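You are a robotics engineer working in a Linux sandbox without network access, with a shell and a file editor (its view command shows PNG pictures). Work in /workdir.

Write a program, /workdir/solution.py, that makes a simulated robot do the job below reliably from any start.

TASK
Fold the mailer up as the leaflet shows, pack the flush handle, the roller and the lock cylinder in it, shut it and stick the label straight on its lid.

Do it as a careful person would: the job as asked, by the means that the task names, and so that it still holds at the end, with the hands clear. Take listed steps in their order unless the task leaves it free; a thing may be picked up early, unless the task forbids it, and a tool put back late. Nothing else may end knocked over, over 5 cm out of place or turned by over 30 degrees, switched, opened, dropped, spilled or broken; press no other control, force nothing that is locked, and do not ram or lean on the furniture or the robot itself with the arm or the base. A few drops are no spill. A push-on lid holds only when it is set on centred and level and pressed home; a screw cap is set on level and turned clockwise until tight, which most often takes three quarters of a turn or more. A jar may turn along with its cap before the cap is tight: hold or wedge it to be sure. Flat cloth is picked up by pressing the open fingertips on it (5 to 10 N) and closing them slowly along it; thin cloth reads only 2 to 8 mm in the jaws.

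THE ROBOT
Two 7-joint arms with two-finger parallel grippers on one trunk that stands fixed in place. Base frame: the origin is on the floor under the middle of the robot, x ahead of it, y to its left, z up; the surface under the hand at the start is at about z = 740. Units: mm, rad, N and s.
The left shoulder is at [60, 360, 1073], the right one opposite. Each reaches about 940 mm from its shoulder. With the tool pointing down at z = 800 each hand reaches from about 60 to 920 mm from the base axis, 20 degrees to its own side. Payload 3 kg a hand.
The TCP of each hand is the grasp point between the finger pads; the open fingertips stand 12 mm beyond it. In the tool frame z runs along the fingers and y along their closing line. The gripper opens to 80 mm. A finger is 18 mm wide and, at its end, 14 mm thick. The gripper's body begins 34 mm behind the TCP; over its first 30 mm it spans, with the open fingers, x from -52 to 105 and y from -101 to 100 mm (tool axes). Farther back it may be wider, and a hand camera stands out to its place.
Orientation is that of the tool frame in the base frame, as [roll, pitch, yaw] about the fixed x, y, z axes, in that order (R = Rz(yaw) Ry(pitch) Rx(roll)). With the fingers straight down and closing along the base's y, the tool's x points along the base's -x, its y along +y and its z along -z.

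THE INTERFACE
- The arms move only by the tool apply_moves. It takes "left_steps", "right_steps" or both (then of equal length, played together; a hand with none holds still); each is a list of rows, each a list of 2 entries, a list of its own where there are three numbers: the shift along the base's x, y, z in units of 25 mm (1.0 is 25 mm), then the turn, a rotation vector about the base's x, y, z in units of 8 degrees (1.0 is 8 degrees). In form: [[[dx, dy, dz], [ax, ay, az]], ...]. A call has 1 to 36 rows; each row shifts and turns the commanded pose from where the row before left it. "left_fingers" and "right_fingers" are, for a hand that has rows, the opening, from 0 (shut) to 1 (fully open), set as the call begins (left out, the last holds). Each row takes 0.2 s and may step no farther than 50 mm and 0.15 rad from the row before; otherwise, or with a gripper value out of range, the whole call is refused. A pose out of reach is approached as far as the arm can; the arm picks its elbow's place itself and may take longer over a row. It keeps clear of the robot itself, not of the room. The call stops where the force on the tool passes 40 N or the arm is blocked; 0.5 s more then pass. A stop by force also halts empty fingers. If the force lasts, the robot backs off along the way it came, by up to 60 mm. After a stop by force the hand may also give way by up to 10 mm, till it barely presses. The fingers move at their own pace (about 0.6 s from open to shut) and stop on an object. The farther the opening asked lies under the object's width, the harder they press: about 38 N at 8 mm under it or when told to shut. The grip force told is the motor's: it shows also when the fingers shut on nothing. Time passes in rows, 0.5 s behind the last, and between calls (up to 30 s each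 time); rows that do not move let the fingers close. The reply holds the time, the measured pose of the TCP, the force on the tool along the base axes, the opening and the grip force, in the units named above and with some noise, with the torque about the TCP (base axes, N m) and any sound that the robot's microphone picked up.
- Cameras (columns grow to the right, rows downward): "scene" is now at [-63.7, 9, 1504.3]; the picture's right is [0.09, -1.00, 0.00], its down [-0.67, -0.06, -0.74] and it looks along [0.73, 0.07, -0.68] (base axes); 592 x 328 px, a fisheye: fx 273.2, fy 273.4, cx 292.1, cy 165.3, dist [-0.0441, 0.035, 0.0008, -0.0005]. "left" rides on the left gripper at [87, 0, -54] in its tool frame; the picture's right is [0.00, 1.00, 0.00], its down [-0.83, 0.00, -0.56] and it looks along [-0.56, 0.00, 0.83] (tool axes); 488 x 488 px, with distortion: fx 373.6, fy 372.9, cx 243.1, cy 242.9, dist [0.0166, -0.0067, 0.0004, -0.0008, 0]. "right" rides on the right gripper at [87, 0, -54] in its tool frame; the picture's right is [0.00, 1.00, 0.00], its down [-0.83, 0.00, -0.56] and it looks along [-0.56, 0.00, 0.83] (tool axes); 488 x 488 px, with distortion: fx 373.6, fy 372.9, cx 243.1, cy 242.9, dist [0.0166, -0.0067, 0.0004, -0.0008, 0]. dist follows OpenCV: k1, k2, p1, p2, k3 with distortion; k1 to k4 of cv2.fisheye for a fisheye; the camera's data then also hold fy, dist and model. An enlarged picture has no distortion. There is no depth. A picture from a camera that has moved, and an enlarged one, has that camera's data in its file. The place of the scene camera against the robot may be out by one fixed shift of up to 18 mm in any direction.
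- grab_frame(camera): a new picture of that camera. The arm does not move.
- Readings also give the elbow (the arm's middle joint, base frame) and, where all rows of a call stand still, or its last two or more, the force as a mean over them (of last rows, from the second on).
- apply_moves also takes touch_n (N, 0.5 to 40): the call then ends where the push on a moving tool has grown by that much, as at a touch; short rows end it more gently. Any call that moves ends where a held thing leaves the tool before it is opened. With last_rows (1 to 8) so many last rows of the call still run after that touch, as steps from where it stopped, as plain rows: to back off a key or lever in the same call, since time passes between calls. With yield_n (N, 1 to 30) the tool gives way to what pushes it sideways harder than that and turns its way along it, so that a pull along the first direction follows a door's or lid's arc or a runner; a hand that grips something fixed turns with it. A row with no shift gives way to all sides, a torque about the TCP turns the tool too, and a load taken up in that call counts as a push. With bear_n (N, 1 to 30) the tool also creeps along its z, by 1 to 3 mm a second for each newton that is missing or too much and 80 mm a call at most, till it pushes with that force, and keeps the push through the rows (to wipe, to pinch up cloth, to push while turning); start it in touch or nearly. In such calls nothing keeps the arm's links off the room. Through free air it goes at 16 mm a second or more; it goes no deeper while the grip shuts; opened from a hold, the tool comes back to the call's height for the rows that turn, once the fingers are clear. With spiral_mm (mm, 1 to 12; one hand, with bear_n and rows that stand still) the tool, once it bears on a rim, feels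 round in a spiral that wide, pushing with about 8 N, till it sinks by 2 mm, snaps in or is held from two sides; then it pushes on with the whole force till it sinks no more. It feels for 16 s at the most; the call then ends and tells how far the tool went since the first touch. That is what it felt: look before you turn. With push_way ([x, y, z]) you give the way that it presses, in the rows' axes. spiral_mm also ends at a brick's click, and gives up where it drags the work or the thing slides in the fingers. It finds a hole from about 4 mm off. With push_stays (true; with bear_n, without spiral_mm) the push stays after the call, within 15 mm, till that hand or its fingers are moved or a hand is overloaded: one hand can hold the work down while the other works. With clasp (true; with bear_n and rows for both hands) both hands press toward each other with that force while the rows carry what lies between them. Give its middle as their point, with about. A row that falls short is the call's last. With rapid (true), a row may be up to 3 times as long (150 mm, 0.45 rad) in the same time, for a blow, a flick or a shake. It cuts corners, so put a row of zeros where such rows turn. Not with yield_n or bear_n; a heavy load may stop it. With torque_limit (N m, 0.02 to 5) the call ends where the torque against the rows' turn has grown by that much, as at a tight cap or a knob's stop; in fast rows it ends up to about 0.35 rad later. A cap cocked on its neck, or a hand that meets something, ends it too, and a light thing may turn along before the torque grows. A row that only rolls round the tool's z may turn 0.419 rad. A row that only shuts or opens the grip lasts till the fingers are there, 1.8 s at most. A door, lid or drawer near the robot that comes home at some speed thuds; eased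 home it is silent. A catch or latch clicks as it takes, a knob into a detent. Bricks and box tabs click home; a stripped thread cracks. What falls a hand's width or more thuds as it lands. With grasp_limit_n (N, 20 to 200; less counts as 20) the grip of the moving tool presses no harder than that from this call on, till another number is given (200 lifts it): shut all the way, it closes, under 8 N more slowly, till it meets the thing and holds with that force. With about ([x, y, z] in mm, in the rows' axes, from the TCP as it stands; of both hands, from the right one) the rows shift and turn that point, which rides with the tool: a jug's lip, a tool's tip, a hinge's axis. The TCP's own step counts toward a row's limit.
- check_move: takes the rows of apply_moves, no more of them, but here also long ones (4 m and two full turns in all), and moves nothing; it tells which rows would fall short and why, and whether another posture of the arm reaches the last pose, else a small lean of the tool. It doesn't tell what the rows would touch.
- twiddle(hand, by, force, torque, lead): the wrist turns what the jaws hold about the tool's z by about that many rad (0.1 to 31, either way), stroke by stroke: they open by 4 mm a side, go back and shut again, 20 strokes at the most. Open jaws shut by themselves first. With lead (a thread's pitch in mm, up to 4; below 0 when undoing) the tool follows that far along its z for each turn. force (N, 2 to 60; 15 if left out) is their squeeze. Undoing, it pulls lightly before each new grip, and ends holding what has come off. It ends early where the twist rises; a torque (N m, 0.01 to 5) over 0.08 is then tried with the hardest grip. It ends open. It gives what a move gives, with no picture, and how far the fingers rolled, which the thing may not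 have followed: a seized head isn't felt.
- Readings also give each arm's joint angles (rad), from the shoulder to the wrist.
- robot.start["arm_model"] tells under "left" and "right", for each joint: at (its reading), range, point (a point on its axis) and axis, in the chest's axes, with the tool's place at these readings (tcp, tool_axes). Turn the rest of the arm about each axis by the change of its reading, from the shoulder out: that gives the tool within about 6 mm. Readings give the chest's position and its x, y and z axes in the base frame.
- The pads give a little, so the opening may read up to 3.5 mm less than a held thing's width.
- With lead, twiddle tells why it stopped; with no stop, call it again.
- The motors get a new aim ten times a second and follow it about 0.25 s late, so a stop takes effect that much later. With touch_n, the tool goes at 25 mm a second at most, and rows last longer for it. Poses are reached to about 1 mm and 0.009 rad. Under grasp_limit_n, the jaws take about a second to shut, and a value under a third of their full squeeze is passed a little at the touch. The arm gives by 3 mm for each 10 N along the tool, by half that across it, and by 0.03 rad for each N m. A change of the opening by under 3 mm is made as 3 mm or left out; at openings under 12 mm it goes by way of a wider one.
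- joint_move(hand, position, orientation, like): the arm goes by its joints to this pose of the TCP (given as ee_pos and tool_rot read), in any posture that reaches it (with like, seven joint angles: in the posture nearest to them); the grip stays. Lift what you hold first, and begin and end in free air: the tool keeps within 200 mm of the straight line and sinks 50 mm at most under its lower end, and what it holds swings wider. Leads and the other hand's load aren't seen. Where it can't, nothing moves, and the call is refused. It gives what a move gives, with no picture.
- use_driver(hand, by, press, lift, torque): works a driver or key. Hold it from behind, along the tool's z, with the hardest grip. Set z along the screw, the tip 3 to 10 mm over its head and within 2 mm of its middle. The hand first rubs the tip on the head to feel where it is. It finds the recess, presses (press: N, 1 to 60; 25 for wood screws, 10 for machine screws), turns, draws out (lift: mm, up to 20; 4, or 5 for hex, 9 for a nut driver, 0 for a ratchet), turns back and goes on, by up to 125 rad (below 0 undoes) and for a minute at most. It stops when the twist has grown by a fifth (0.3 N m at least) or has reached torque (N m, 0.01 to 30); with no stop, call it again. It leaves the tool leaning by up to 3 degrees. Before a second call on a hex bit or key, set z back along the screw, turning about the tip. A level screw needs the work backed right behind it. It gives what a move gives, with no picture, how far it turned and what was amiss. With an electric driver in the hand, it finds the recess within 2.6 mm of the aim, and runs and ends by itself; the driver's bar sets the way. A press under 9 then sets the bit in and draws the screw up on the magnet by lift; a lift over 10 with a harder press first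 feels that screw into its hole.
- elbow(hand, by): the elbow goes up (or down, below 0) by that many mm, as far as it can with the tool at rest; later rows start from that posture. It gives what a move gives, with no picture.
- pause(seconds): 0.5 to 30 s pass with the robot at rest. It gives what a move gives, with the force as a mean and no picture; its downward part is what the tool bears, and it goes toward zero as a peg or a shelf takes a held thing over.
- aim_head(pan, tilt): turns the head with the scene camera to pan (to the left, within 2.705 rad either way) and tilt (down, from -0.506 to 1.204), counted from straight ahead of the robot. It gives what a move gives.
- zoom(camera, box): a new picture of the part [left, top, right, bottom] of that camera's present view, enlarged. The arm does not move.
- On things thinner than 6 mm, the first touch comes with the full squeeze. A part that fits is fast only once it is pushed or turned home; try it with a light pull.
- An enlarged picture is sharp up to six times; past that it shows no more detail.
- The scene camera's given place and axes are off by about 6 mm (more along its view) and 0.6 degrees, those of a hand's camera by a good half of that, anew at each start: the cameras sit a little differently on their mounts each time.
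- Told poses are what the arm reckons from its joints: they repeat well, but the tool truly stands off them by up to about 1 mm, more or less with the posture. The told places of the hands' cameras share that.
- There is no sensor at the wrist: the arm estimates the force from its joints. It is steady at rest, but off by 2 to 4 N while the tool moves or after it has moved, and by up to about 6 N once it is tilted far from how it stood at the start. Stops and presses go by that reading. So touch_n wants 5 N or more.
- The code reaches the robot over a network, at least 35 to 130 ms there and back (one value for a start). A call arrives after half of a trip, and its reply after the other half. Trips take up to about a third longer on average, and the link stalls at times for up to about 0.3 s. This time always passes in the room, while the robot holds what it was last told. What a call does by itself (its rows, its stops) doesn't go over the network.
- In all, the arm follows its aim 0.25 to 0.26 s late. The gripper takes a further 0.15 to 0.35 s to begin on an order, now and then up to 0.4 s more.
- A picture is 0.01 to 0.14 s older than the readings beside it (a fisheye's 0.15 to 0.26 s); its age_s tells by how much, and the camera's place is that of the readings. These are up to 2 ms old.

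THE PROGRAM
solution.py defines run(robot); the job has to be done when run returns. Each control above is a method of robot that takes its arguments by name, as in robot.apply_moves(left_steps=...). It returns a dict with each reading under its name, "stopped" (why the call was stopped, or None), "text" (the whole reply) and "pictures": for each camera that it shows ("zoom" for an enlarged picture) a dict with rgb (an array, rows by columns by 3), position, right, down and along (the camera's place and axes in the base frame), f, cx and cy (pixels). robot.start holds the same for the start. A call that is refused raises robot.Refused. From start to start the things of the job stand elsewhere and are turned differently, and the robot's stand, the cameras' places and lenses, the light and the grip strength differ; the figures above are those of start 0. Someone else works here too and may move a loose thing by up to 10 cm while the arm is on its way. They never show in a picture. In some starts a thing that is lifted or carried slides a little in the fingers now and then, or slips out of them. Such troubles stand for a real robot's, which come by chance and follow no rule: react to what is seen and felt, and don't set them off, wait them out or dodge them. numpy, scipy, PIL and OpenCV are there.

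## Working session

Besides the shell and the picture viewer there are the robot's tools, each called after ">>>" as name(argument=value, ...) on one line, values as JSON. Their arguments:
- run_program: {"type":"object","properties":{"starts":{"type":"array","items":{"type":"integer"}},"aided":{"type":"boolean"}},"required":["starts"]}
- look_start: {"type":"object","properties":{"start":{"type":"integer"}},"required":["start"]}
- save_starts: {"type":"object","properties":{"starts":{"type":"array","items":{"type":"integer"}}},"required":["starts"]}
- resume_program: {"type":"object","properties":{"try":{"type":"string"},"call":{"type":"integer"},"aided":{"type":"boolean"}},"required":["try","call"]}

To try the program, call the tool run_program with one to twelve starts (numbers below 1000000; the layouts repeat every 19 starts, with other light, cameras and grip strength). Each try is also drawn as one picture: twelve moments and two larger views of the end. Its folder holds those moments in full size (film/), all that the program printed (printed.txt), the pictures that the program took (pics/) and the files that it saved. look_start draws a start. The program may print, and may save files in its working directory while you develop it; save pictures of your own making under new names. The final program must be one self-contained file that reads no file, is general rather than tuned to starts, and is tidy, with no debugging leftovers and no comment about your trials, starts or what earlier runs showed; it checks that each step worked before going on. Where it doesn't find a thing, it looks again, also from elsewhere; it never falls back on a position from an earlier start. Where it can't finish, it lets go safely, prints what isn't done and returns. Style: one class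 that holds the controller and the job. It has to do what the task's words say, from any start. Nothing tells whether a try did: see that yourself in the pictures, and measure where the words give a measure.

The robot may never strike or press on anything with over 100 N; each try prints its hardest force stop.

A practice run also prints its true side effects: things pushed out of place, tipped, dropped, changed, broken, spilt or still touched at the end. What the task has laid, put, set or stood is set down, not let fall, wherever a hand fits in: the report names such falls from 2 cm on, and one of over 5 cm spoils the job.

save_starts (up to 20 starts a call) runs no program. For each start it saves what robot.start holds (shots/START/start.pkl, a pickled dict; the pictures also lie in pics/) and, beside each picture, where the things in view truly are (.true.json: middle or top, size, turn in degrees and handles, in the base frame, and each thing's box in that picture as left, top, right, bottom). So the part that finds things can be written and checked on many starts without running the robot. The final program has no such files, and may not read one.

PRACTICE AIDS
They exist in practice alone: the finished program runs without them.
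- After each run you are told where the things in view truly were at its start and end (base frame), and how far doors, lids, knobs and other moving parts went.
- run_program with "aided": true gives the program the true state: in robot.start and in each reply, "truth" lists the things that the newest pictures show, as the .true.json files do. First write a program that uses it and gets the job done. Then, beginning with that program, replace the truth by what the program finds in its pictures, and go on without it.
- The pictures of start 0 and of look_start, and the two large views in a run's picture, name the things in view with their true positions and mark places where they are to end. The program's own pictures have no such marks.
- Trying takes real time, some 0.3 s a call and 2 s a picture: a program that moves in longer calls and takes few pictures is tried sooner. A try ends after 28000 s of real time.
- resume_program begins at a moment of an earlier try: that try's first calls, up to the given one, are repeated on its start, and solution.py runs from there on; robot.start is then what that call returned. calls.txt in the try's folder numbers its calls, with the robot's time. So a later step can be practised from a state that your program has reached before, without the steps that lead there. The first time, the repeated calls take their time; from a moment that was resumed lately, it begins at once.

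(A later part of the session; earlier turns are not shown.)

View /workdir/v9519.png

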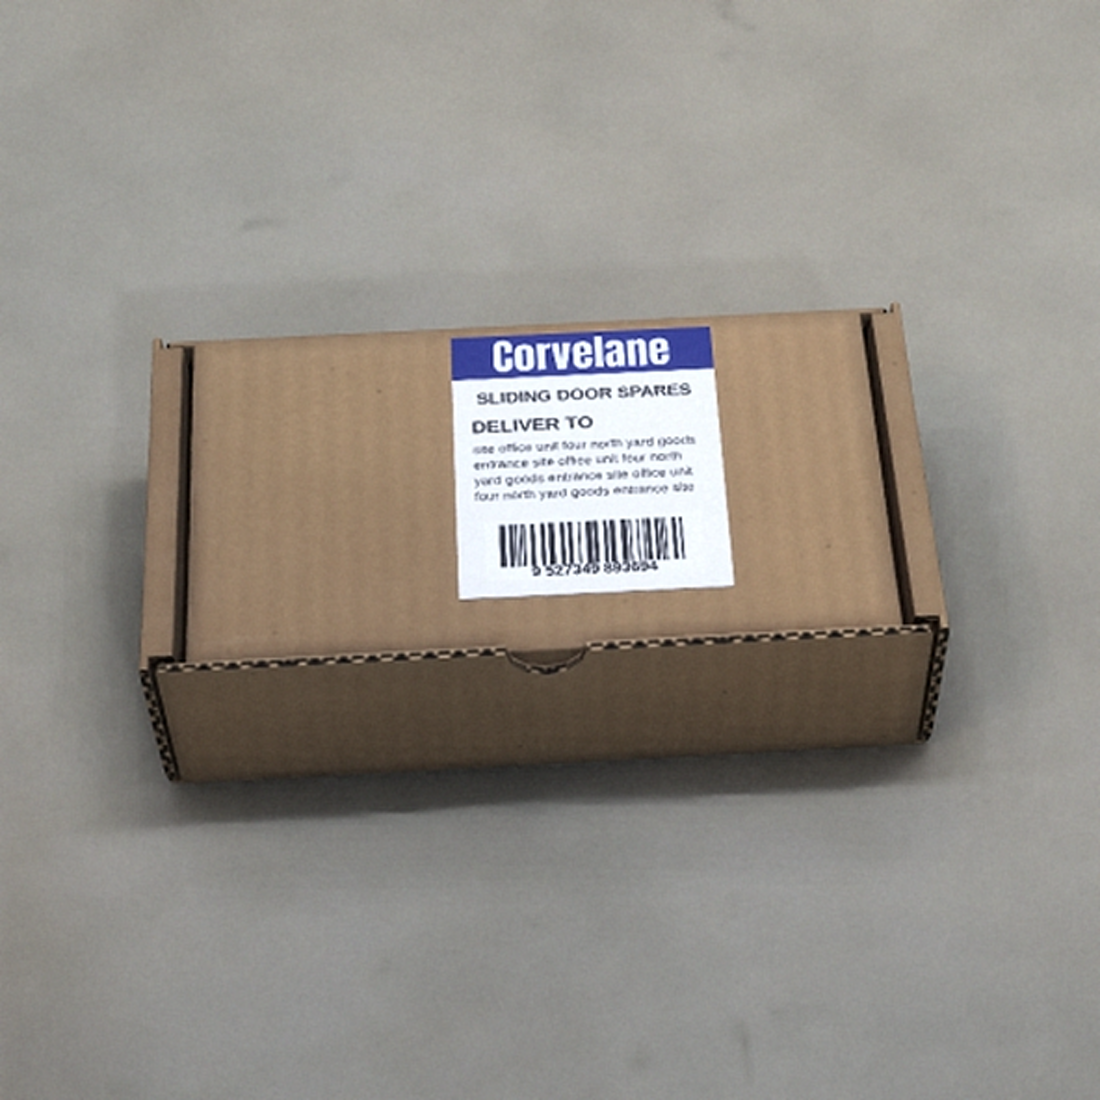

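>>> run_program(starts=[11401,11402,11404,11407,11409,11410,11411,11415,11416,11426])

```text
start 11401: the program ran to its end; ended at 1199 s after 556 calls; force stops 2, the hardest at 40 N; side effects: none; picture: runs/124_start11401/film.png
truly, at the start (base frame, mm): mailer middle [396.0, -66.0, 741.0], turned -52.0 degrees; flush handle middle [277.0, 243.0, 748.0], turned 56.0 degrees; mailer inside top [399.0, -64.0, 743.0], turned -52.0 degrees; roller middle [629.0, 297.0, 748.0], turned -55.0 degrees; lock cylinder middle [359.0, 152.0, 747.0], turned -101.0 degrees; label middle [480.0, -371.0, 815.0], turned -82.0 degrees; mailer right inner wall middle [520.0, -227.0, 741.0], turned to 0.0 degrees (shut 90.0, open 0.0); mailer right wall top middle [501.0, -202.0, 741.0], turned to 0.0 degrees (shut 90.0, open 0.0); mailer right outer wall middle [480.0, -176.0, 741.0], turned to -0.0 degrees (shut 90.0, open 0.0); mailer right back ear middle [542.0, -117.0, 741.0], turned to 0.0 degrees (shut 90.0, open 0.0); label feeder middle [518.0, -366.0, 777.0], turned -82.0 degrees; mailer right front ear middle [408.0, -221.0, 741.0], turned to -0.0 degrees (shut 90.0, open 0.0); mailer right lid wing middle [604.0, -56.0, 741.0], turned to 0.0 degrees (shut 90.0, open 0.0); mailer back wall middle [464.0, -14.0, 741.0], turned to -0.0 degrees (shut 90.0, open 0.0); mailer front wall middle [328.0, -119.0, 741.0], turned to 0.0 degrees (shut 90.0, open 0.0); mailer lid middle [531.0, 38.0, 741.0], turned to -0.0 degrees (shut 90.0, open 0.0)
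truly, at the end (base frame, mm): mailer middle [401.0, 20.0, 741.0], turned -94.0 degrees; label middle [400.0, 5.0, 800.0], turned -94.0 degrees; label feeder middle [518.0, -366.0, 777.0], turned -82.0 degrees; folded blue work t-shirt middle [458.0, 580.0, 769.0], turned -89.0 degrees; folded blue work t-shirt middle [453.0, 582.0, 749.0], turned -91.0 degrees; louvre slat middle [461.0, -645.0, 764.0], turned -90.0 degrees; louvre slat middle [431.0, -645.0, 764.0], turned -90.0 degrees; louvre slat middle [401.0, -645.0, 764.0], turned -90.0 degrees; white keeper strip middle [521.0, -640.0, 746.0], turned -1.0 degrees; louvre slat middle [371.0, -645.0, 764.0], turned -90.0 degrees; white keeper strip middle [573.0, -640.0, 746.0], turned 1.0 degrees; mailer left wall top middle [408.0, 125.0, 801.0], turned to 86.6 degrees (shut 90.0, open 0.0); louvre slat middle [341.0, -645.0, 764.0], turned -90.0 degrees; mailer left outer wall middle [408.0, 129.0, 771.0], turned to 89.5 degrees (shut 90.0, open 0.0); louvre slat middle [311.0, -645.0, 764.0], turned -90.0 degrees; mailer left inner wall middle [408.0, 122.0, 772.0], turned to 92.7 degrees (shut 90.0, open 0.0)
truly, parts that move: mailer right inner wall turns from 90 (shut) to 0 (open) degrees: 0 at the start, 0 to 154.3 on the way, 92.7 at the end; mailer right wall top turns from 90 (shut) to 0 (open) degrees: 0 at the start, 0 to 89 on the way, 86.6 at the end; mailer right outer wall turns from 90 (shut) to 0 (open) degrees: -0 at the start, -0.6 to 90.5 on the way, 89.5 at the end; mailer right back ear turns from 90 (shut) to 0 (open) degrees: 0 at the start, 0 to 146.6 on the way, 89.5 at the end; mailer right front ear turns from 90 (shut) to 0 (open) degrees: -0 at the start, -96.7 to 137.7 on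 the way, 89.5 at the end; mailer right lid wing turns from 90 (shut) to 0 (open) degrees: 0 at the start, 0 to 152 on the way, 90.1 at the end; mailer back wall turns from 90 (shut) to 0 (open) degrees: -0 at the start, -0.2 to 91.3 on the way, 90.9 at the end; mailer front wall turns from 90 (shut) to 0 (open) degrees: 0 at the start, 0 to 142 on the way, 89.5 at the end

start 11402: the program ran to its end; ended at 1232 s after 596 calls; force stops 0; side effects: none; picture: runs/124_start11402/film.png
truly, at the start (base frame, mm): mailer middle [441.0, -182.0, 741.0], turned -80.0 degrees; flush handle middle [578.0, 87.0, 748.0], turned -88.0 degrees; mailer inside top [445.0, -182.0, 743.0], turned -80.0 degrees; roller middle [395.0, 200.0, 748.0], turned -30.0 degrees; lock cylinder middle [509.0, 224.0, 747.0], turned -69.0 degrees; label middle [643.0, -455.0, 815.0], turned -88.0 degrees; mailer left lid wing middle [590.0, -36.0, 741.0], turned to 0.0 degrees (shut 90.0, open 0.0); mailer left back ear middle [503.0, -40.0, 741.0], turned to 0.0 degrees (shut 90.0, open 0.0); mailer left inner wall middle [407.0, 18.0, 741.0], turned to 0.0 degrees (shut 90.0, open 0.0); mailer right wall top middle [470.0, -351.0, 741.0], turned to 0.0 degrees (shut 90.0, open 0.0); mailer right outer wall middle [465.0, -318.0, 741.0], turned to 0.0 degrees (shut 90.0, open 0.0); mailer right inner wall middle [476.0, -382.0, 741.0], turned to 0.0 degrees (shut 90.0, open 0.0); mailer left wall top middle [413.0, -14.0, 741.0], turned to 0.0 degrees (shut 90.0, open 0.0); mailer right front ear middle [380.0, -325.0, 741.0], turned to -0.0 degrees (shut 90.0, open 0.0); mailer right back ear middle [547.0, -296.0, 741.0], turned to 0.0 degrees (shut 90.0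, open 0.0); mailer left outer wall middle [418.0, -46.0, 741.0], turned to 0.0 degrees (shut 90.0, open 0.0)
truly, at the end (base frame, mm): mailer middle [444.0, -29.0, 741.0], turned -92.0 degrees; label middle [446.0, -51.0, 800.0], turned -92.0 degrees; folded blue work t-shirt middle [558.0, 480.0, 769.0], turned -89.0 degrees; folded blue work t-shirt middle [553.0, 482.0, 749.0], turned -91.0 degrees; label feeder middle [681.0, -454.0, 777.0], turned -88.0 degrees; mailer right wall top middle [441.0, -134.0, 801.0], turned to 87.1 degrees (shut 90.0, open 0.0); mailer right outer wall middle [441.0, -138.0, 771.0], turned to 89.5 degrees (shut 90.0, open 0.0); mailer right inner wall middle [441.0, -131.0, 772.0], turned to 92.2 degrees (shut 90.0, open 0.0); mailer right lid wing middle [442.0, -127.0, 776.0], turned to 89.0 degrees (shut 90.0, open 0.0); mailer right front ear middle [409.0, -133.0, 770.0], turned to 89.5 degrees (shut 90.0, open 0.0); mailer left wall top middle [448.0, 76.0, 801.0], turned to 88.4 degrees (shut 90.0, open 0.0); louvre slat middle [471.0, -745.0, 764.0], turned -90.0 degrees; louvre slat middle [501.0, -745.0, 764.0], turned -90.0 degrees; louvre slat middle [441.0, -745.0, 764.0], turned -90.0 degrees; mailer left outer wall middle [448.0, 79.0, 771.0], turned to 89.5 degrees (shut 90.0, open 0.0); louvre slat middle [531.0, -745.0, 764.0], turned -90.0 degrees
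truly, parts that move: mailer left lid wing turns from 90 (shut) to 0 (open) degrees: 0 at the start, -7.5 to 152.6 on the way, 90.1 at the end; mailer left back ear turns from 90 (shut) to 0 (open) degrees: 0 at the start, 0 to 144.6 on the way, 89.5 at the end; mailer left inner wall turns from 90 (shut) to 0 (open) degrees: 0 at the start, 0 to 154.3 on the way, 90.8 at the end; mailer right wall top turns from 90 (shut) to 0 (open) degrees: 0 at the start, -2.2 to 89.5 on the way, 87.1 at the end; mailer right outer wall turns from 90 (shut) to 0 (open) degrees: 0 at the start, -9 to 90.4 on the way, 89.5 at the end; mailer right inner wall turns from 90 (shut) to 0 (open) degrees: 0 at the start, 0 to 154.4 on the way, 92.2 at the end; mailer left wall top turns from 90 (shut) to 0 (open) degrees: 0 at the start, 0 to 90.3 on the way, 88.4 at the end; mailer right front ear turns from 90 (shut) to 0 (open) degrees: -0 at the start, -11 to 138.4 on the way, 89.5 at the end
Trouble in finding the blank: a hand fell short of its way
Trouble in creasing the right inner wall: not folded far enough: right inner

start 11404: the program ran to its end; ended at 1236 s after 648 calls; force stops 3, the hardest at 40 N; side effects: none; picture: runs/124_start11404/film.png
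truly, at the start (base frame, mm): mailer middle [330.0, -131.0, 741.0], turned -94.0 degrees; flush handle middle [569.0, 73.0, 748.0], turned -69.0 degrees; mailer inside top [334.0, -132.0, 743.0], turned -94.0 degrees; roller middle [312.0, 189.0, 748.0], turned 89.0 degrees; lock cylinder middle [479.0, 169.0, 747.0], turned -104.0 degrees; label middle [499.0, -429.0, 815.0], turned -59.0 degrees; mailer right lid wing middle [492.0, -262.0, 741.0], turned to 0.0 degrees (shut 90.0, open 0.0); label feeder middle [532.0, -409.0, 777.0], turned -59.0 degrees; mailer right back ear middle [405.0, -267.0, 741.0], turned to 0.0 degrees (shut 90.0, open 0.0); mailer lid middle [500.0, -144.0, 741.0], turned to -0.0 degrees (shut 90.0, open 0.0); mailer tuck flap middle [581.0, -150.0, 741.0], turned to -0.0 degrees (shut 90.0, open 0.0); mailer back wall middle [416.0, -138.0, 741.0], turned to -0.0 degrees (shut 90.0, open 0.0); mailer right outer wall middle [320.0, -269.0, 741.0], turned to 0.0 degrees (shut 90.0, open 0.0); mailer right wall top middle [318.0, -302.0, 741.0], turned to 0.0 degrees (shut 90.0, open 0.0); mailer right inner wall middle [315.0, -334.0, 741.0], turned to 0.0 degrees (shut 90.0, open 0.0); mailer left lid wing middle [509.0, -26.0, 741.0], turned to 0.0 degrees (shut 90.0, open 0.0)
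truly, at the end (base frame, mm): label middle [486.0, -472.0, 740.0], turned -156.0 degrees; label feeder middle [552.0, -398.0, 777.0], turned -66.0 degrees; folded blue work t-shirt middle [458.0, 480.0, 769.0], turned -89.0 degrees; folded blue work t-shirt middle [453.0, 482.0, 749.0], turned -91.0 degrees; mailer right wall top middle [446.0, -126.0, 801.0], turned to 86.9 degrees (shut 90.0, open 0.0); mailer right outer wall middle [446.0, -129.0, 771.0], turned to 89.5 degrees (shut 90.0, open 0.0); mailer left wall top middle [460.0, 84.0, 801.0], turned to 87.4 degrees (shut 90.0, open 0.0); mailer right inner wall middle [446.0, -122.0, 772.0], turned to 92.4 degrees (shut 90.0, open 0.0); mailer left outer wall middle [461.0, 88.0, 771.0], turned to 89.5 degrees (shut 90.0, open 0.0); mailer left inner wall middle [460.0, 81.0, 772.0], turned to 91.9 degrees (shut 90.0, open 0.0); mailer left lid wing middle [461.0, 76.0, 777.0], turned to 90.3 degrees (shut 90.0, open 0.0); louvre slat middle [461.0, -745.0, 764.0], turned -90.0 degrees; louvre slat middle [431.0, -745.0, 764.0], turned -90.0 degrees; white keeper strip middle [521.0, -740.0, 746.0], turned -1.0 degrees; louvre slat middle [401.0, -745.0, 764.0], turned -90.0 degrees; louvre slat middle [371.0, -745.0, 764.0], turned -90.0 degrees
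truly, parts that move: mailer right lid wing turns from 90 (shut) to 0 (open) degrees: 0 at the start, 0 to 150 on the way, 89 at the end; mailer right back ear turns from 90 (shut) to 0 (open) degrees: 0 at the start, 0 to 147.7 on the way, 89.5 at the end; mailer lid turns from 90 (shut) to 0 (open) degrees: -0 at the start, -89.3 to 91.5 on the way, 91.5 at the end; mailer tuck flap turns from 90 (shut) to 0 (open) degrees: -0 at the start, -1.8 to 113.9 on the way, 88 at the end; mailer back wall turns from 90 (shut) to 0 (open) degrees: -0 at the start, -0.1 to 91.3 on the way, 90.8 at the end; mailer right outer wall turns from 90 (shut) to 0 (open) degrees: 0 at the start, -7.9 to 90.5 on the way, 89.5 at the end; mailer right wall top turns from 90 (shut) to 0 (open) degrees: 0 at the start, 0 to 89.1 on the way, 86.9 at the end; mailer right inner wall turns from 90 (shut) to 0 (open) degrees: 0 at the start, 0 to 154.3 on the way, 92.4 at the end
Trouble in sticking the label on: the label is not in sight
Trouble in sticking the label on: the label is not in sight
Trouble in sticking the label on: the label is not in sight
Trouble in sticking the label on: the label is not in sight
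Trouble in sticking the label on: the label is not in sight
Trouble in sticking the label on: the label is not in sight
Trouble in sticking the label on: the label is not in sight
Trouble in sticking the label on: the label is not in sight
Not done: sticking the label on, pressing the label down

start 11407: the program ran to its end; ended at 1118 s after 558 calls; force stops 0; side effects: none; picture: runs/124_start11407/film.png
truly, at the start (base frame, mm): mailer middle [569.0, 110.0, 741.0], turned 162.0 degrees; flush handle middle [752.0, 292.0, 748.0], turned -169.0 degrees; mailer inside top [568.0, 106.0, 743.0], turned 162.0 degrees; roller middle [483.0, 333.0, 748.0], turned -113.0 degrees; lock cylinder middle [568.0, 284.0, 747.0], turned -60.0 degrees; label middle [602.0, -318.0, 815.0], turned -97.0 degrees; mailer right front ear middle [472.0, 231.0, 741.0], turned to -0.0 degrees (shut 90.0, open 0.0); mailer right inner wall middle [376.0, 173.0, 741.0], turned to -0.0 degrees (shut 90.0, open 0.0); mailer right wall top middle [407.0, 163.0, 741.0], turned to -0.0 degrees (shut 90.0, open 0.0); mailer right outer wall middle [438.0, 153.0, 741.0], turned to -0.0 degrees (shut 90.0, open 0.0); mailer right lid wing middle [403.0, -16.0, 741.0], turned to 0.0 degrees (shut 90.0, open 0.0); mailer front wall middle [596.0, 191.0, 741.0], turned to 0.0 degrees (shut 90.0, open 0.0); mailer tuck flap middle [490.0, -129.0, 741.0], turned to -0.0 degrees (shut 90.0, open 0.0); mailer lid middle [516.0, -52.0, 741.0], turned to -0.0 degrees (shut 90.0, open 0.0); mailer right back ear middle [419.0, 70.0, 741.0], turned to 0.0 degrees (shut 90.0, open 0.0); mailer back wall middle [542.0, 28.0, 741.0], turned to -0.0 degrees (shut 90.0,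 open 0.0)
truly, at the end (base frame, mm): mailer middle [464.0, 76.0, 741.0], turned -92.0 degrees; label middle [467.0, 57.0, 800.0], turned -92.0 degrees; label feeder middle [640.0, -322.0, 777.0], turned -97.0 degrees; folded blue work t-shirt middle [608.0, 630.0, 769.0], turned -89.0 degrees; louvre slat middle [491.0, -595.0, 764.0], turned -90.0 degrees; louvre slat middle [461.0, -595.0, 764.0], turned -90.0 degrees; louvre slat middle [521.0, -595.0, 764.0], turned -90.0 degrees; louvre slat middle [431.0, -595.0, 764.0], turned -90.0 degrees; folded blue work t-shirt middle [603.0, 632.0, 749.0], turned -91.0 degrees; louvre slat middle [551.0, -595.0, 764.0], turned -90.0 degrees; louvre slat middle [581.0, -595.0, 764.0], turned -90.0 degrees; louvre slat middle [611.0, -595.0, 764.0], turned -90.0 degrees; mailer left wall top middle [468.0, 181.0, 801.0], turned to 88.4 degrees (shut 90.0, open 0.0); white keeper strip middle [671.0, -590.0, 746.0], turned -1.0 degrees; mailer left outer wall middle [468.0, 184.0, 771.0], turned to 89.5 degrees (shut 90.0, open 0.0); mailer left front ear middle [436.0, 182.0, 770.0], turned to 89.5 degrees (shut 90.0, open 0.0)
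truly, parts that move: mailer right front ear turns from 90 (shut) to 0 (open) degrees: -0 at the start, -97.1 to 137.5 on the way, 89.5 at the end; mailer right inner wall turns from 90 (shut) to 0 (open) degrees: -0 at the start, -0 to 154.3 on the way, 92.9 at the end; mailer right wall top turns from 90 (shut) to 0 (open) degrees: -0 at the start, -0 to 88.8 on the way, 86.4 at the end; mailer right outer wall turns from 90 (shut) to 0 (open) degrees: -0 at the start, -0.7 to 90.5 on the way, 89.5 at the end; mailer right lid wing turns from 90 (shut) to 0 (open) degrees: 0 at the start, 0 to 150.4 on the way, 89.3 at the end; mailer front wall turns from 90 (shut) to 0 (open) degrees: 0 at the start, 0 to 140.8 on the way, 89.3 at the end; mailer tuck flap turns from 90 (shut) to 0 (open) degrees: -0 at the start, -2.2 to 115.5 on the way, 88.2 at the end; mailer lid turns from 90 (shut) to 0 (open) degrees: -0 at the start, -90.2 to 91.4 on the way, 91.4 at the end

start 11409: the program ran to its end; ended at 1243 s after 588 calls; force stops 0; side effects: none; picture: runs/124_start11409/film.png
truly, at the start (base frame, mm): mailer middle [395.0, -150.0, 741.0], turned -77.0 degrees; flush handle middle [588.0, 89.0, 748.0], turned 38.0 degrees; mailer inside top [399.0, -149.0, 743.0], turned -77.0 degrees; roller middle [361.0, 120.0, 748.0], turned 20.0 degrees; lock cylinder middle [462.0, 160.0, 747.0], turned -110.0 degrees; label middle [400.0, -534.0, 815.0], turned -117.0 degrees; mailer right inner wall middle [440.0, -348.0, 741.0], turned to 0.0 degrees (shut 90.0, open 0.0); mailer right wall top middle [433.0, -317.0, 741.0], turned to 0.0 degrees (shut 90.0, open 0.0); mailer left back ear middle [448.0, -5.0, 741.0], turned to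 0.0 degrees (shut 90.0, open 0.0); mailer left lid wing middle [535.0, 4.0, 741.0], turned to 0.0 degrees (shut 90.0, open 0.0); mailer right outer wall middle [426.0, -285.0, 741.0], turned to -0.0 degrees (shut 90.0, open 0.0); mailer right back ear middle [506.0, -258.0, 741.0], turned to 0.0 degrees (shut 90.0, open 0.0); mailer left wall top middle [357.0, 16.0, 741.0], turned to 0.0 degrees (shut 90.0, open 0.0); label feeder middle [433.0, -551.0, 777.0], turned -117.0 degrees; mailer left inner wall middle [349.0, 48.0, 741.0], turned to 0.0 degrees (shut 90.0, open 0.0); mailer left outer wall middle [364.0, -16.0, 741.0], turned to -0.0 degrees (shut 90.0, open 0.0)
truly, at the end (base frame, mm): mailer middle [425.0, -52.0, 741.0], turned -97.0 degrees; label middle [424.0, -66.0, 800.0], turned -97.0 degrees; folded blue work t-shirt middle [458.0, 430.0, 769.0], turned -89.0 degrees; label feeder middle [433.0, -551.0, 777.0], turned -117.0 degrees; folded blue work t-shirt middle [453.0, 432.0, 749.0], turned -91.0 degrees; mailer right wall top middle [412.0, -156.0, 801.0], turned to 86.6 degrees (shut 90.0, open 0.0); mailer right outer wall middle [412.0, -160.0, 771.0], turned to 89.5 degrees (shut 90.0, open 0.0); mailer right inner wall middle [412.0, -152.0, 772.0], turned to 92.7 degrees (shut 90.0, open 0.0); mailer right lid wing middle [414.0, -149.0, 776.0], turned to 89.2 degrees (shut 90.0, open 0.0); mailer right front ear middle [380.0, -152.0, 770.0], turned to 89.5 degrees (shut 90.0, open 0.0); mailer left wall top middle [437.0, 53.0, 801.0], turned to 87.7 degrees (shut 90.0, open 0.0); mailer left outer wall middle [438.0, 56.0, 771.0], turned to 89.5 degrees (shut 90.0, open 0.0); louvre slat middle [461.0, -795.0, 764.0], turned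 -90.0 degrees; louvre slat middle [431.0, -795.0, 764.0], turned -90.0 degrees; mailer left front ear middle [406.0, 56.0, 770.0], turned to 89.5 degrees (shut 90.0, open 0.0); mailer left inner wall middle [437.0, 49.0, 772.0], turned to 91.6 degrees (shut 90.0, open 0.0)
truly, parts that move: mailer right inner wall turns from 90 (shut) to 0 (open) degrees: 0 at the start, 0 to 154.3 on the way, 92.7 at the end; mailer right wall top turns from 90 (shut) to 0 (open) degrees: 0 at the start, 0 to 89 on the way, 86.6 at the end; mailer left back ear turns from 90 (shut) to 0 (open) degrees: 0 at the start, 0 to 144 on the way, 89.5 at the end; mailer left lid wing turns from 90 (shut) to 0 (open) degrees: 0 at the start, -8.7 to 150 on the way, 89 at the end; mailer right outer wall turns from 90 (shut) to 0 (open) degrees: -0 at the start, -4 to 90.5 on the way, 89.5 at the end; mailer right back ear turns from 90 (shut) to 0 (open) degrees: 0 at the start, 0 to 146 on the way, 89.5 at the end; mailer left wall top turns from 90 (shut) to 0 (open) degrees: 0 at the start, 0 to 89.7 on the way, 87.7 at the end; mailer left inner wall turns from 90 (shut) to 0 (open) degrees: 0 at the start, 0 to 154.3 on the way, 91.6 at the end

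start 11410: the program ran to its end; ended at 1080 s after 538 calls; force stops 0; side effects: none; picture: runs/124_start11410/film.png
truly, at the start (base frame, mm): mailer middle [531.0, -124.0, 741.0], turned -86.0 degrees; flush handle middle [750.0, 133.0, 748.0], turned 94.0 degrees; mailer inside top [535.0, -124.0, 743.0], turned -86.0 degrees; roller middle [375.0, 151.0, 748.0], turned 123.0 degrees; lock cylinder middle [467.0, 181.0, 747.0], turned -46.0 degrees; label middle [656.0, -441.0, 815.0], turned -95.0 degrees; label feeder middle [694.0, -445.0, 777.0], turned -95.0 degrees; mailer right back ear middle [625.0, -248.0, 741.0], turned to 0.0 degrees (shut 90.0, open 0.0); mailer right inner wall middle [545.0, -327.0, 741.0], turned to 0.0 degrees (shut 90.0, open 0.0); mailer right wall top middle [543.0, -295.0, 741.0], turned to 0.0 degrees (shut 90.0, open 0.0); mailer right outer wall middle [541.0, -262.0, 741.0], turned to -0.0 degrees (shut 90.0, open 0.0); mailer right lid wing middle [710.0, -231.0, 741.0], turned to 0.0 degrees (shut 90.0, open 0.0); mailer left inner wall middle [518.0, 79.0, 741.0], turned to 0.0 degrees (shut 90.0, open 0.0); folded blue work t-shirt middle [558.0, 480.0, 769.0], turned -89.0 degrees; mailer right front ear middle [456.0, -259.0, 741.0], turned to -0.0 degrees (shut 90.0, open 0.0); mailer back wall middle [617.0, -118.0, 741.0], turned to -0.0 degrees (shut 90.0, open 0.0)
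truly, at the end (base frame, mm): mailer middle [455.0, -34.0, 741.0], turned -94.0 degrees; label middle [456.0, -58.0, 800.0], turned -95.0 degrees; folded blue work t-shirt middle [558.0, 480.0, 769.0], turned -89.0 degrees; folded blue work t-shirt middle [553.0, 482.0, 749.0], turned -91.0 degrees; label feeder middle [694.0, -445.0, 777.0], turned -95.0 degrees; mailer right wall top middle [447.0, -139.0, 801.0], turned to 86.8 degrees (shut 90.0, open 0.0); mailer right outer wall middle [447.0, -142.0, 771.0], turned to 89.5 degrees (shut 90.0, open 0.0); mailer right inner wall middle [447.0, -135.0, 772.0], turned to 92.5 degrees (shut 90.0, open 0.0); mailer right lid wing middle [448.0, -131.0, 776.0], turned to 89.0 degrees (shut 90.0, open 0.0); mailer right front ear middle [415.0, -137.0, 770.0], turned to 89.5 degrees (shut 90.0, open 0.0); mailer left wall top middle [464.0, 71.0, 801.0], turned to 88.1 degrees (shut 90.0, open 0.0); louvre slat middle [471.0, -745.0, 764.0], turned -90.0 degrees; louvre slat middle [501.0, -745.0, 764.0], turned -90.0 degrees; louvre slat middle [441.0, -745.0, 764.0], turned -90.0 degrees; louvre slat middle [531.0, -745.0, 764.0], turned -90.0 degrees; louvre slat middle [411.0, -745.0, 764.0], turned -90.0 degrees
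truly, parts that move: mailer right back ear turns from 90 (shut) to 0 (open) degrees: 0 at the start, 0 to 146 on the way, 89.5 at the end; mailer right inner wall turns from 90 (shut) to 0 (open) degrees: 0 at the start, 0 to 154.3 on the way, 92.5 at the end; mailer right wall top turns from 90 (shut) to 0 (open) degrees: 0 at the start, 0 to 89.1 on the way, 86.8 at the end; mailer right outer wall turns from 90 (shut) to 0 (open) degrees: -0 at the start, -7.2 to 90.4 on the way, 89.5 at the end; mailer right lid wing turns from 90 (shut) to 0 (open) degrees: 0 at the start, -0.1 to 149.1 on the way, 89 at the end; mailer left inner wall turns from 90 (shut) to 0 (open) degrees: 0 at the start, 0 to 154.3 on the way, 91.2 at the end; mailer right front ear turns from 90 (shut) to 0 (open) degrees: -0 at the start, -10.5 to 137.6 on the way, 89.5 at the end; mailer back wall turns from 90 (shut) to 0 (open) degrees: -0 at the start, -0.1 to 91.3 on the way, 90.9 at the end

start 11411: the program ran to its end; ended at 1314 s after 620 calls; force stops 1, the hardest at 40 N; side effects: none; picture: runs/124_start11411/film.png
truly, at the start (base frame, mm): mailer middle [307.0, -61.0, 741.0], turned -88.0 degrees; flush handle middle [575.0, 85.0, 748.0], turned -46.0 degrees; mailer inside top [311.0, -61.0, 743.0], turned -88.0 degrees; roller middle [379.0, 183.0, 748.0], turned -93.0 degrees; lock cylinder middle [470.0, 156.0, 747.0], turned -72.0 degrees; label middle [414.0, -530.0, 815.0], turned -71.0 degrees; mailer right lid wing middle [482.0, -175.0, 741.0], turned to 0.0 degrees (shut 90.0, open 0.0); label feeder middle [450.0, -518.0, 777.0], turned -71.0 degrees; mailer right back ear middle [395.0, -188.0, 741.0], turned to 0.0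 degrees (shut 90.0, open 0.0); mailer left lid wing middle [475.0, 63.0, 741.0], turned to 0.0 degrees (shut 90.0, open 0.0); mailer right inner wall middle [313.0, -264.0, 741.0], turned to 0.0 degrees (shut 90.0, open 0.0); mailer right wall top middle [312.0, -231.0, 741.0], turned to 0.0 degrees (shut 90.0, open 0.0); mailer left back ear middle [388.0, 71.0, 741.0], turned to 0.0 degrees (shut 90.0, open 0.0); mailer right outer wall middle [311.0, -199.0, 741.0], turned to 0.0 degrees (shut 90.0, open 0.0); mailer tuck flap middle [558.0, -54.0, 741.0], turned to -0.0 degrees (shut 90.0, open 0.0); mailer lid middle [478.0, -56.0, 741.0], turned to -0.0 degrees (shut 90.0, open 0.0)
truly, at the end (base frame, mm): mailer middle [421.0, -23.0, 741.0], turned -99.0 degrees; label middle [417.0, -46.0, 800.0], turned -99.0 degrees; label feeder middle [450.0, -518.0, 777.0], turned -71.0 degrees; folded blue work t-shirt middle [458.0, 480.0, 769.0], turned -89.0 degrees; folded blue work t-shirt middle [453.0, 482.0, 749.0], turned -91.0 degrees; mailer right wall top middle [404.0, -127.0, 801.0], turned to 87.1 degrees (shut 90.0, open 0.0); mailer right outer wall middle [404.0, -131.0, 771.0], turned to 89.5 degrees (shut 90.0, open 0.0); mailer left wall top middle [438.0, 80.0, 801.0], turned to 87.2 degrees (shut 90.0, open 0.0); mailer right inner wall middle [405.0, -124.0, 772.0], turned to 92.2 degrees (shut 90.0, open 0.0); mailer right lid wing middle [406.0, -120.0, 776.0], turned to 89.0 degrees (shut 90.0, open 0.0); mailer left outer wall middle [439.0, 84.0, 771.0], turned to 89.5 degrees (shut 90.0, open 0.0); mailer right front ear middle [373.0, -122.0, 770.0], turned to 89.5 degrees (shut 90.0, open 0.0); mailer left front ear middle [407.0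, 85.0, 770.0], turned to 89.5 degrees (shut 90.0, open 0.0); louvre slat middle [461.0, -745.0, 764.0], turned -90.0 degrees; mailer left inner wall middle [437.0, 77.0, 772.0], turned to 92.1 degrees (shut 90.0, open 0.0); mailer left lid wing middle [437.0, 72.0, 777.0], turned to 90.6 degrees (shut 90.0, open 0.0)
truly, parts that move: mailer right lid wing turns from 90 (shut) to 0 (open) degrees: 0 at the start, -0.2 to 150.3 on the way, 89 at the end; mailer right back ear turns from 90 (shut) to 0 (open) degrees: 0 at the start, 0 to 146.1 on the way, 89.5 at the end; mailer left lid wing turns from 90 (shut) to 0 (open) degrees: 0 at the start, -8 to 152.4 on the way, 90.6 at the end; mailer right inner wall turns from 90 (shut) to 0 (open) degrees: 0 at the start, 0 to 154.3 on the way, 92.2 at the end; mailer right wall top turns from 90 (shut) to 0 (open) degrees: 0 at the start, 0 to 89.4 on the way, 87.1 at the end; mailer left back ear turns from 90 (shut) to 0 (open) degrees: 0 at the start, 0 to 143.9 on the way, 89.5 at the end; mailer right outer wall turns from 90 (shut) to 0 (open) degrees: 0 at the start, -6.3 to 90.5 on the way, 89.5 at the end; mailer tuck flap turns from 90 (shut) to 0 (open) degrees: -0 at the start, -0.9 to 114.7 on the way, 88.1 at the end
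Trouble in creasing the right inner wall: stopped in row 4 (left hand): the force on the tool passed its limit at 40 N (the readings are from after the stop); the commanded pose is now the measured one
Trouble in creasing the left inner wall: not folded far enough: left inner

start 11415: the program ran to its end; ended at 1071 s after 536 calls; force stops 0; side effects: none; picture: runs/124_start11415/film.png
truly, at the start (base frame, mm): mailer middle [536.0, -101.0, 741.0], turned -111.0 degrees; flush handle middle [775.0, 125.0, 748.0], turned -120.0 degrees; mailer inside top [540.0, -102.0, 743.0], turned -111.0 degrees; roller middle [463.0, 246.0, 748.0], turned -132.0 degrees; lock cylinder middle [570.0, 289.0, 747.0], turned -53.0 degrees; label middle [575.0, -399.0, 815.0], turned -109.0 degrees; mailer left inner wall middle [608.0, 89.0, 741.0], turned to 0.0 degrees (shut 90.0, open 0.0); mailer left front ear middle [503.0, 51.0, 741.0], turned to -0.0 degrees (shut 90.0, open 0.0); mailer left wall top middle [596.0, 59.0, 741.0], turned to 0.0 degrees (shut 90.0, open 0.0); mailer left outer wall middle [585.0, 28.0, 741.0], turned to -0.0 degrees (shut 90.0, open 0.0); mailer right lid wing middle [654.0, -272.0, 741.0], turned to 0.0 degrees (shut 90.0, open 0.0); mailer right back ear middle [569.0, -252.0, 741.0], turned to 0.0 degrees (shut 90.0, open 0.0); mailer lid middle [696.0, -161.0, 741.0], turned to -0.0 degrees (shut 90.0, open 0.0); mailer back wall middle [617.0, -131.0, 741.0], turned to -0.0 degrees (shut 90.0, open 0.0); mailer tuck flap middle [771.0, -190.0, 741.0], turned to -0.0 degrees (shut 90.0, open 0.0); label feeder middle [611.0, -412.0, 777.0], turned -109.0 degrees
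truly, at the end (base frame, mm): mailer middle [451.0, -21.0, 741.0], turned -94.0 degrees; label middle [451.0, -41.0, 800.0], turned -94.0 degrees; label feeder middle [611.0, -412.0, 777.0], turned -109.0 degrees; folded blue work t-shirt middle [608.0, 580.0, 769.0], turned -89.0 degrees; louvre slat middle [491.0, -645.0, 764.0], turned -90.0 degrees; louvre slat middle [461.0, -645.0, 764.0], turned -90.0 degrees; louvre slat middle [521.0, -645.0, 764.0], turned -90.0 degrees; louvre slat middle [431.0, -645.0, 764.0], turned -90.0 degrees; folded blue work t-shirt middle [603.0, 582.0, 749.0], turned -91.0 degrees; louvre slat middle [551.0, -645.0, 764.0], turned -90.0 degrees; louvre slat middle [581.0, -645.0, 764.0], turned -90.0 degrees; louvre slat middle [611.0, -645.0, 764.0], turned -90.0 degrees; mailer right wall top middle [443.0, -126.0, 801.0], turned to 86.7 degrees (shut 90.0, open 0.0); mailer right outer wall middle [443.0, -129.0, 771.0], turned to 89.5 degrees (shut 90.0, open 0.0); mailer left wall top middle [458.0, 84.0, 801.0], turned to 87.0 degrees (shut 90.0, open 0.0); mailer right inner wall middle [443.0, -122.0, 772.0], turned to 92.6 degrees (shut 90.0, open 0.0)
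truly, parts that move: mailer left inner wall turns from 90 (shut) to 0 (open) degrees: 0 at the start, 0 to 154.3 on the way, 92.2 at the end; mailer left front ear turns from 90 (shut) to 0 (open) degrees: -0 at the start, -96.6 to 138.1 on the way, 89.5 at the end; mailer left wall top turns from 90 (shut) to 0 (open) degrees: 0 at the start, 0 to 88.9 on the way, 87 at the end; mailer left outer wall turns from 90 (shut) to 0 (open) degrees: -0 at the start, -0.9 to 90.5 on the way, 89.5 at the end; mailer right lid wing turns from 90 (shut) to 0 (open) degrees: 0 at the start, 0 to 151.6 on the way, 89.9 at the end; mailer right back ear turns from 90 (shut) to 0 (open) degrees: 0 at the start, 0 to 146.9 on the way, 89.5 at the end; mailer lid turns from 90 (shut) to 0 (open) degrees: -0 at the start, -89.5 to 91.5 on the way, 91.5 at the end; mailer back wall turns from 90 (shut) to 0 (open) degrees: -0 at the start, -0.1 to 91.3 on the way, 90.9 at the end

start 11416: the program ran to its end; ended at 1177 s after 568 calls; force stops 0; side effects: none; picture: runs/124_start11416/film.png
truly, at the start (base frame, mm): mailer middle [335.0, -154.0, 741.0], turned -103.0 degrees; flush handle middle [488.0, 114.0, 748.0], turned -74.0 degrees; mailer inside top [339.0, -155.0, 743.0], turned -103.0 degrees; roller middle [294.0, 173.0, 748.0], turned -49.0 degrees; lock cylinder middle [455.0, 220.0, 747.0], turned -44.0 degrees; label middle [405.0, -501.0, 815.0], turned -73.0 degrees; mailer right lid wing middle [474.0, -309.0, 741.0], turned to 0.0 degrees (shut 90.0, open 0.0); mailer right back ear middle [387.0, -300.0, 741.0], turned to 0.0 degrees (shut 90.0, open 0.0); mailer lid middle [500.0, -194.0, 741.0], turned to -0.0 degrees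 (shut 90.0, open 0.0); mailer back wall middle [418.0, -174.0, 741.0], turned to -0.0 degrees (shut 90.0, open 0.0); mailer tuck flap middle [579.0, -213.0, 741.0], turned to -0.0 degrees (shut 90.0, open 0.0); mailer right outer wall middle [303.0, -289.0, 741.0], turned to 0.0 degrees (shut 90.0, open 0.0); mailer right wall top middle [295.0, -320.0, 741.0], turned to 0.0 degrees (shut 90.0, open 0.0); mailer right inner wall middle [287.0, -352.0, 741.0], turned to 0.0 degrees (shut 90.0, open 0.0); mailer left lid wing middle [529.0, -79.0, 741.0], turned to 0.0 degrees (shut 90.0, open 0.0); label feeder middle [441.0, -489.0, 777.0], turned -73.0 degrees
truly, at the end (base frame, mm): mailer middle [385.0, -32.0, 741.0], turned -98.0 degrees; label middle [385.0, -51.0, 800.0], turned -98.0 degrees; label feeder middle [441.0, -489.0, 777.0], turned -73.0 degrees; folded blue work t-shirt middle [458.0, 480.0, 769.0], turned -89.0 degrees; folded blue work t-shirt middle [453.0, 482.0, 749.0], turned -91.0 degrees; mailer right wall top middle [371.0, -136.0, 801.0], turned to 87.0 degrees (shut 90.0, open 0.0); mailer right outer wall middle [371.0, -139.0, 771.0], turned to 89.5 degrees (shut 90.0, open 0.0); louvre slat middle [461.0, -745.0, 764.0], turned -90.0 degrees; mailer right inner wall middle [372.0, -132.0, 772.0], turned to 92.3 degrees (shut 90.0, open 0.0); mailer right lid wing middle [373.0, -128.0, 776.0], turned to 89.0 degrees (shut 90.0, open 0.0); mailer left wall top middle [400.0, 72.0, 801.0], turned to 87.7 degrees (shut 90.0, open 0.0); louvre slat middle [431.0, -745.0, 764.0], turned -90.0 degrees; white keeper strip middle [521.0, -740.0, 746.0], turned -1.0 degrees; louvre slat middle [401.0, -745.0, 764.0], turned -90.0 degrees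; mailer right front ear middle [340.0, -132.0, 770.0], turned to 89.5 degrees (shut 90.0, open 0.0); mailer left outer wall middle [400.0, 76.0, 771.0], turned to 89.5 degrees (shut 90.0, open 0.0)
truly, parts that move: mailer right lid wing turns from 90 (shut) to 0 (open) degrees: 0 at the start, 0 to 148.3 on the way, 89 at the end; mailer right back ear turns from 90 (shut) to 0 (open) degrees: 0 at the start, 0 to 146.1 on the way, 89.5 at the end; mailer lid turns from 90 (shut) to 0 (open) degrees: -0 at the start, -89.2 to 91.5 on the way, 91.5 at the end; mailer back wall turns from 90 (shut) to 0 (open) degrees: -0 at the start, -0 to 91.3 on the way, 90.9 at the end; mailer tuck flap turns from 90 (shut) to 0 (open) degrees: -0 at the start, -0.5 to 113.7 on the way, 88.1 at the end; mailer right outer wall turns from 90 (shut) to 0 (open) degrees: 0 at the start, -4.8 to 90.4 on the way, 89.5 at the end; mailer right wall top turns from 90 (shut) to 0 (open) degrees: 0 at the start, 0 to 89.4 on the way, 87 at the end; mailer right inner wall turns from 90 (shut) to 0 (open) degrees: 0 at the start, 0 to 154.3 on the way, 92.3 at the end

start 11426: the program ran to its end; ended at 1145 s after 591 calls; force stops 2, the hardest at 40 N; side effects: none; picture: runs/124_start11426/film.png
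truly, at the start (base frame, mm): mailer middle [569.0, 110.0, 741.0], turned 162.0 degrees; flush handle middle [752.0, 292.0, 748.0], turned -169.0 degrees; mailer inside top [568.0, 106.0, 743.0], turned 162.0 degrees; roller middle [483.0, 333.0, 748.0], turned -113.0 degrees; lock cylinder middle [568.0, 284.0, 747.0], turned -60.0 degrees; label middle [602.0, -318.0, 815.0], turned -97.0 degrees; mailer left lid wing middle [628.0, -90.0, 741.0], turned to 0.0 degrees (shut 90.0, open 0.0); label feeder middle [640.0, -322.0, 777.0], turned -97.0 degrees; mailer left back ear middle [666.0, -12.0, 741.0], turned to 0.0 degrees (shut 90.0, open 0.0); mailer tuck flap middle [490.0, -129.0, 741.0], turned to -0.0 degrees (shut 90.0, open 0.0); mailer lid middle [516.0, -52.0, 741.0], turned to -0.0 degrees (shut 90.0, open 0.0); mailer right front ear middle [472.0, 231.0, 741.0], turned to -0.0 degrees (shut 90.0, open 0.0); mailer back wall middle [542.0, 28.0, 741.0], turned to -0.0 degrees (shut 90.0, open 0.0); mailer left outer wall middle [700.0, 66.0, 741.0], turned to -0.0 degrees (shut 90.0, open 0.0); mailer left wall top middle [731.0, 56.0, 741.0], turned to 0.0 degrees (shut 90.0, open 0.0); mailer left inner wall middle [762.0, 46.0, 741.0], turned to 0.0 degrees (shut 90.0, open 0.0)
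truly, at the end (base frame, mm): mailer middle [472.0, 67.0, 741.0], turned -94.0 degrees; label middle [473.0, 47.0, 800.0], turned -94.0 degrees; label feeder middle [639.0, -322.0, 777.0], turned -97.0 degrees; folded blue work t-shirt middle [608.0, 630.0, 769.0], turned -89.0 degrees; louvre slat middle [491.0, -595.0, 764.0], turned -90.0 degrees; louvre slat middle [461.0, -595.0, 764.0], turned -90.0 degrees; louvre slat middle [521.0, -595.0, 764.0], turned -90.0 degrees; louvre slat middle [431.0, -595.0, 764.0], turned -90.0 degrees; louvre slat middle [551.0, -595.0, 764.0], turned -90.0 degrees; folded blue work t-shirt middle [603.0, 632.0, 749.0], turned -91.0 degrees; louvre slat middle [581.0, -595.0, 764.0], turned -90.0 degrees; louvre slat middle [611.0, -595.0, 764.0], turned -90.0 degrees; mailer left wall top middle [479.0, 172.0, 801.0], turned to 87.8 degrees (shut 90.0, open 0.0); white keeper strip middle [671.0, -590.0, 746.0], turned -1.0 degrees; mailer left outer wall middle [479.0, 175.0, 771.0], turned to 89.5 degrees (shut 90.0, open 0.0); mailer left front ear middle [447.0, 174.0, 770.0], turned to 89.5 degrees (shut 90.0, open 0.0)
truly, parts that move: mailer left lid wing turns from 90 (shut) to 0 (open) degrees: 0 at the start, -7.1 to 150.6 on the way, 89.5 at the end; mailer left back ear turns from 90 (shut) to 0 (open) degrees: 0 at the start, 0 to 145.2 on the way, 89.5 at the end; mailer tuck flap turns from 90 (shut) to 0 (open) degrees: -0 at the start, -2.4 to 114 on the way, 88.1 at the end; mailer lid turns from 90 (shut) to 0 (open) degrees: -0 at the start, -89.8 to 91.5 on the way, 91.5 at the end; mailer right front ear turns from 90 (shut) to 0 (open) degrees: -0 at the start, -96.9 to 137.6 on the way, 89.5 at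 the end; mailer back wall turns from 90 (shut) to 0 (open) degrees: -0 at the start, -0.1 to 91.3 on the way, 90.9 at the end; mailer left outer wall turns from 90 (shut) to 0 (open) degrees: -0 at the start, -8.5 to 90.5 on the way, 89.5 at the end; mailer left wall top turns from 90 (shut) to 0 (open) degrees: 0 at the start, 0 to 89.8 on the way, 87.8 at the end
Trouble in making room: stopped in row 4 (right hand): the force on the tool passed its limit at 40 N (the readings are from after the stop); the commanded pose is now the measured one
```

```bash
cd /workdir && cmp solution.py final_v11.py && echo same; cat runs/124_start11404/printed.txt; grep -n -i "stop\|force" runs/124_start11404/calls.txt | head -20; wc -l runs/124_start11404/calls.txt; head -5 runs/124_start11404/calls.txt | cut -c1-300; ls runs/124_start11404/film; ls src; cat build.py
```

```text
same
Trouble in sticking the label on: the label is not in sight
Trouble in sticking the label on: the label is not in sight
Trouble in sticking the label on: the label is not in sight
Trouble in sticking the label on: the label is not in sight
Trouble in sticking the label on: the label is not in sight
Trouble in sticking the label on: the label is not in sight
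Trouble in sticking the label on: the label is not in sight
Trouble in sticking the label on: the label is not in sight
Not done: sticking the label on, pressing the label down
648 runs/124_start11404/calls.txt
1 1.2 s aim_head
2 3.8 s apply_moves
3 3.9 s grab_frame
4 4.5 s check_move
5 8.7 s apply_moves
00_0s.png
01_36s.png
02_89s.png
03_131s.png
04_191s.png
05_278s.png
06_430s.png
07_597s.png
08_738s.png
09_866s.png
10_1068s.png
11_1236s.png
a_geom.py
b_ctl.py
c_see.py
d_things.py
e_open.py
f_fold.py
g_finish.py
z_dev.py
import sys,glob,base64,zlib,pickle
# build.py [run ckname] | build.py final
core=''.join(open(f).read() for f in sorted(glob.glob('/workdir/src/[a-g]_*.py')))
if sys.argv[1:]==['final']: s=core
else:
    ck=''
    if len(sys.argv)>2:
        f=glob.glob('/workdir/runs/%s/ck_%s.pkl'%(sys.argv[1],sys.argv[2]))[0]
        ck=base64.b64encode(zlib.compress(open(f,'rb').read())).decode(); print(f,'call',pickle.load(open(f,'rb'))['n'])
    s=core+open('/workdir/src/z_dev.py').read()+'\nVERBOSE = False\n'+open('/workdir/exp.py').read()+'\nCHECKPOINT = %r\n'%ck
compile(s,'solution.py','exec'); open('/workdir/solution.py','w').write(s)
```

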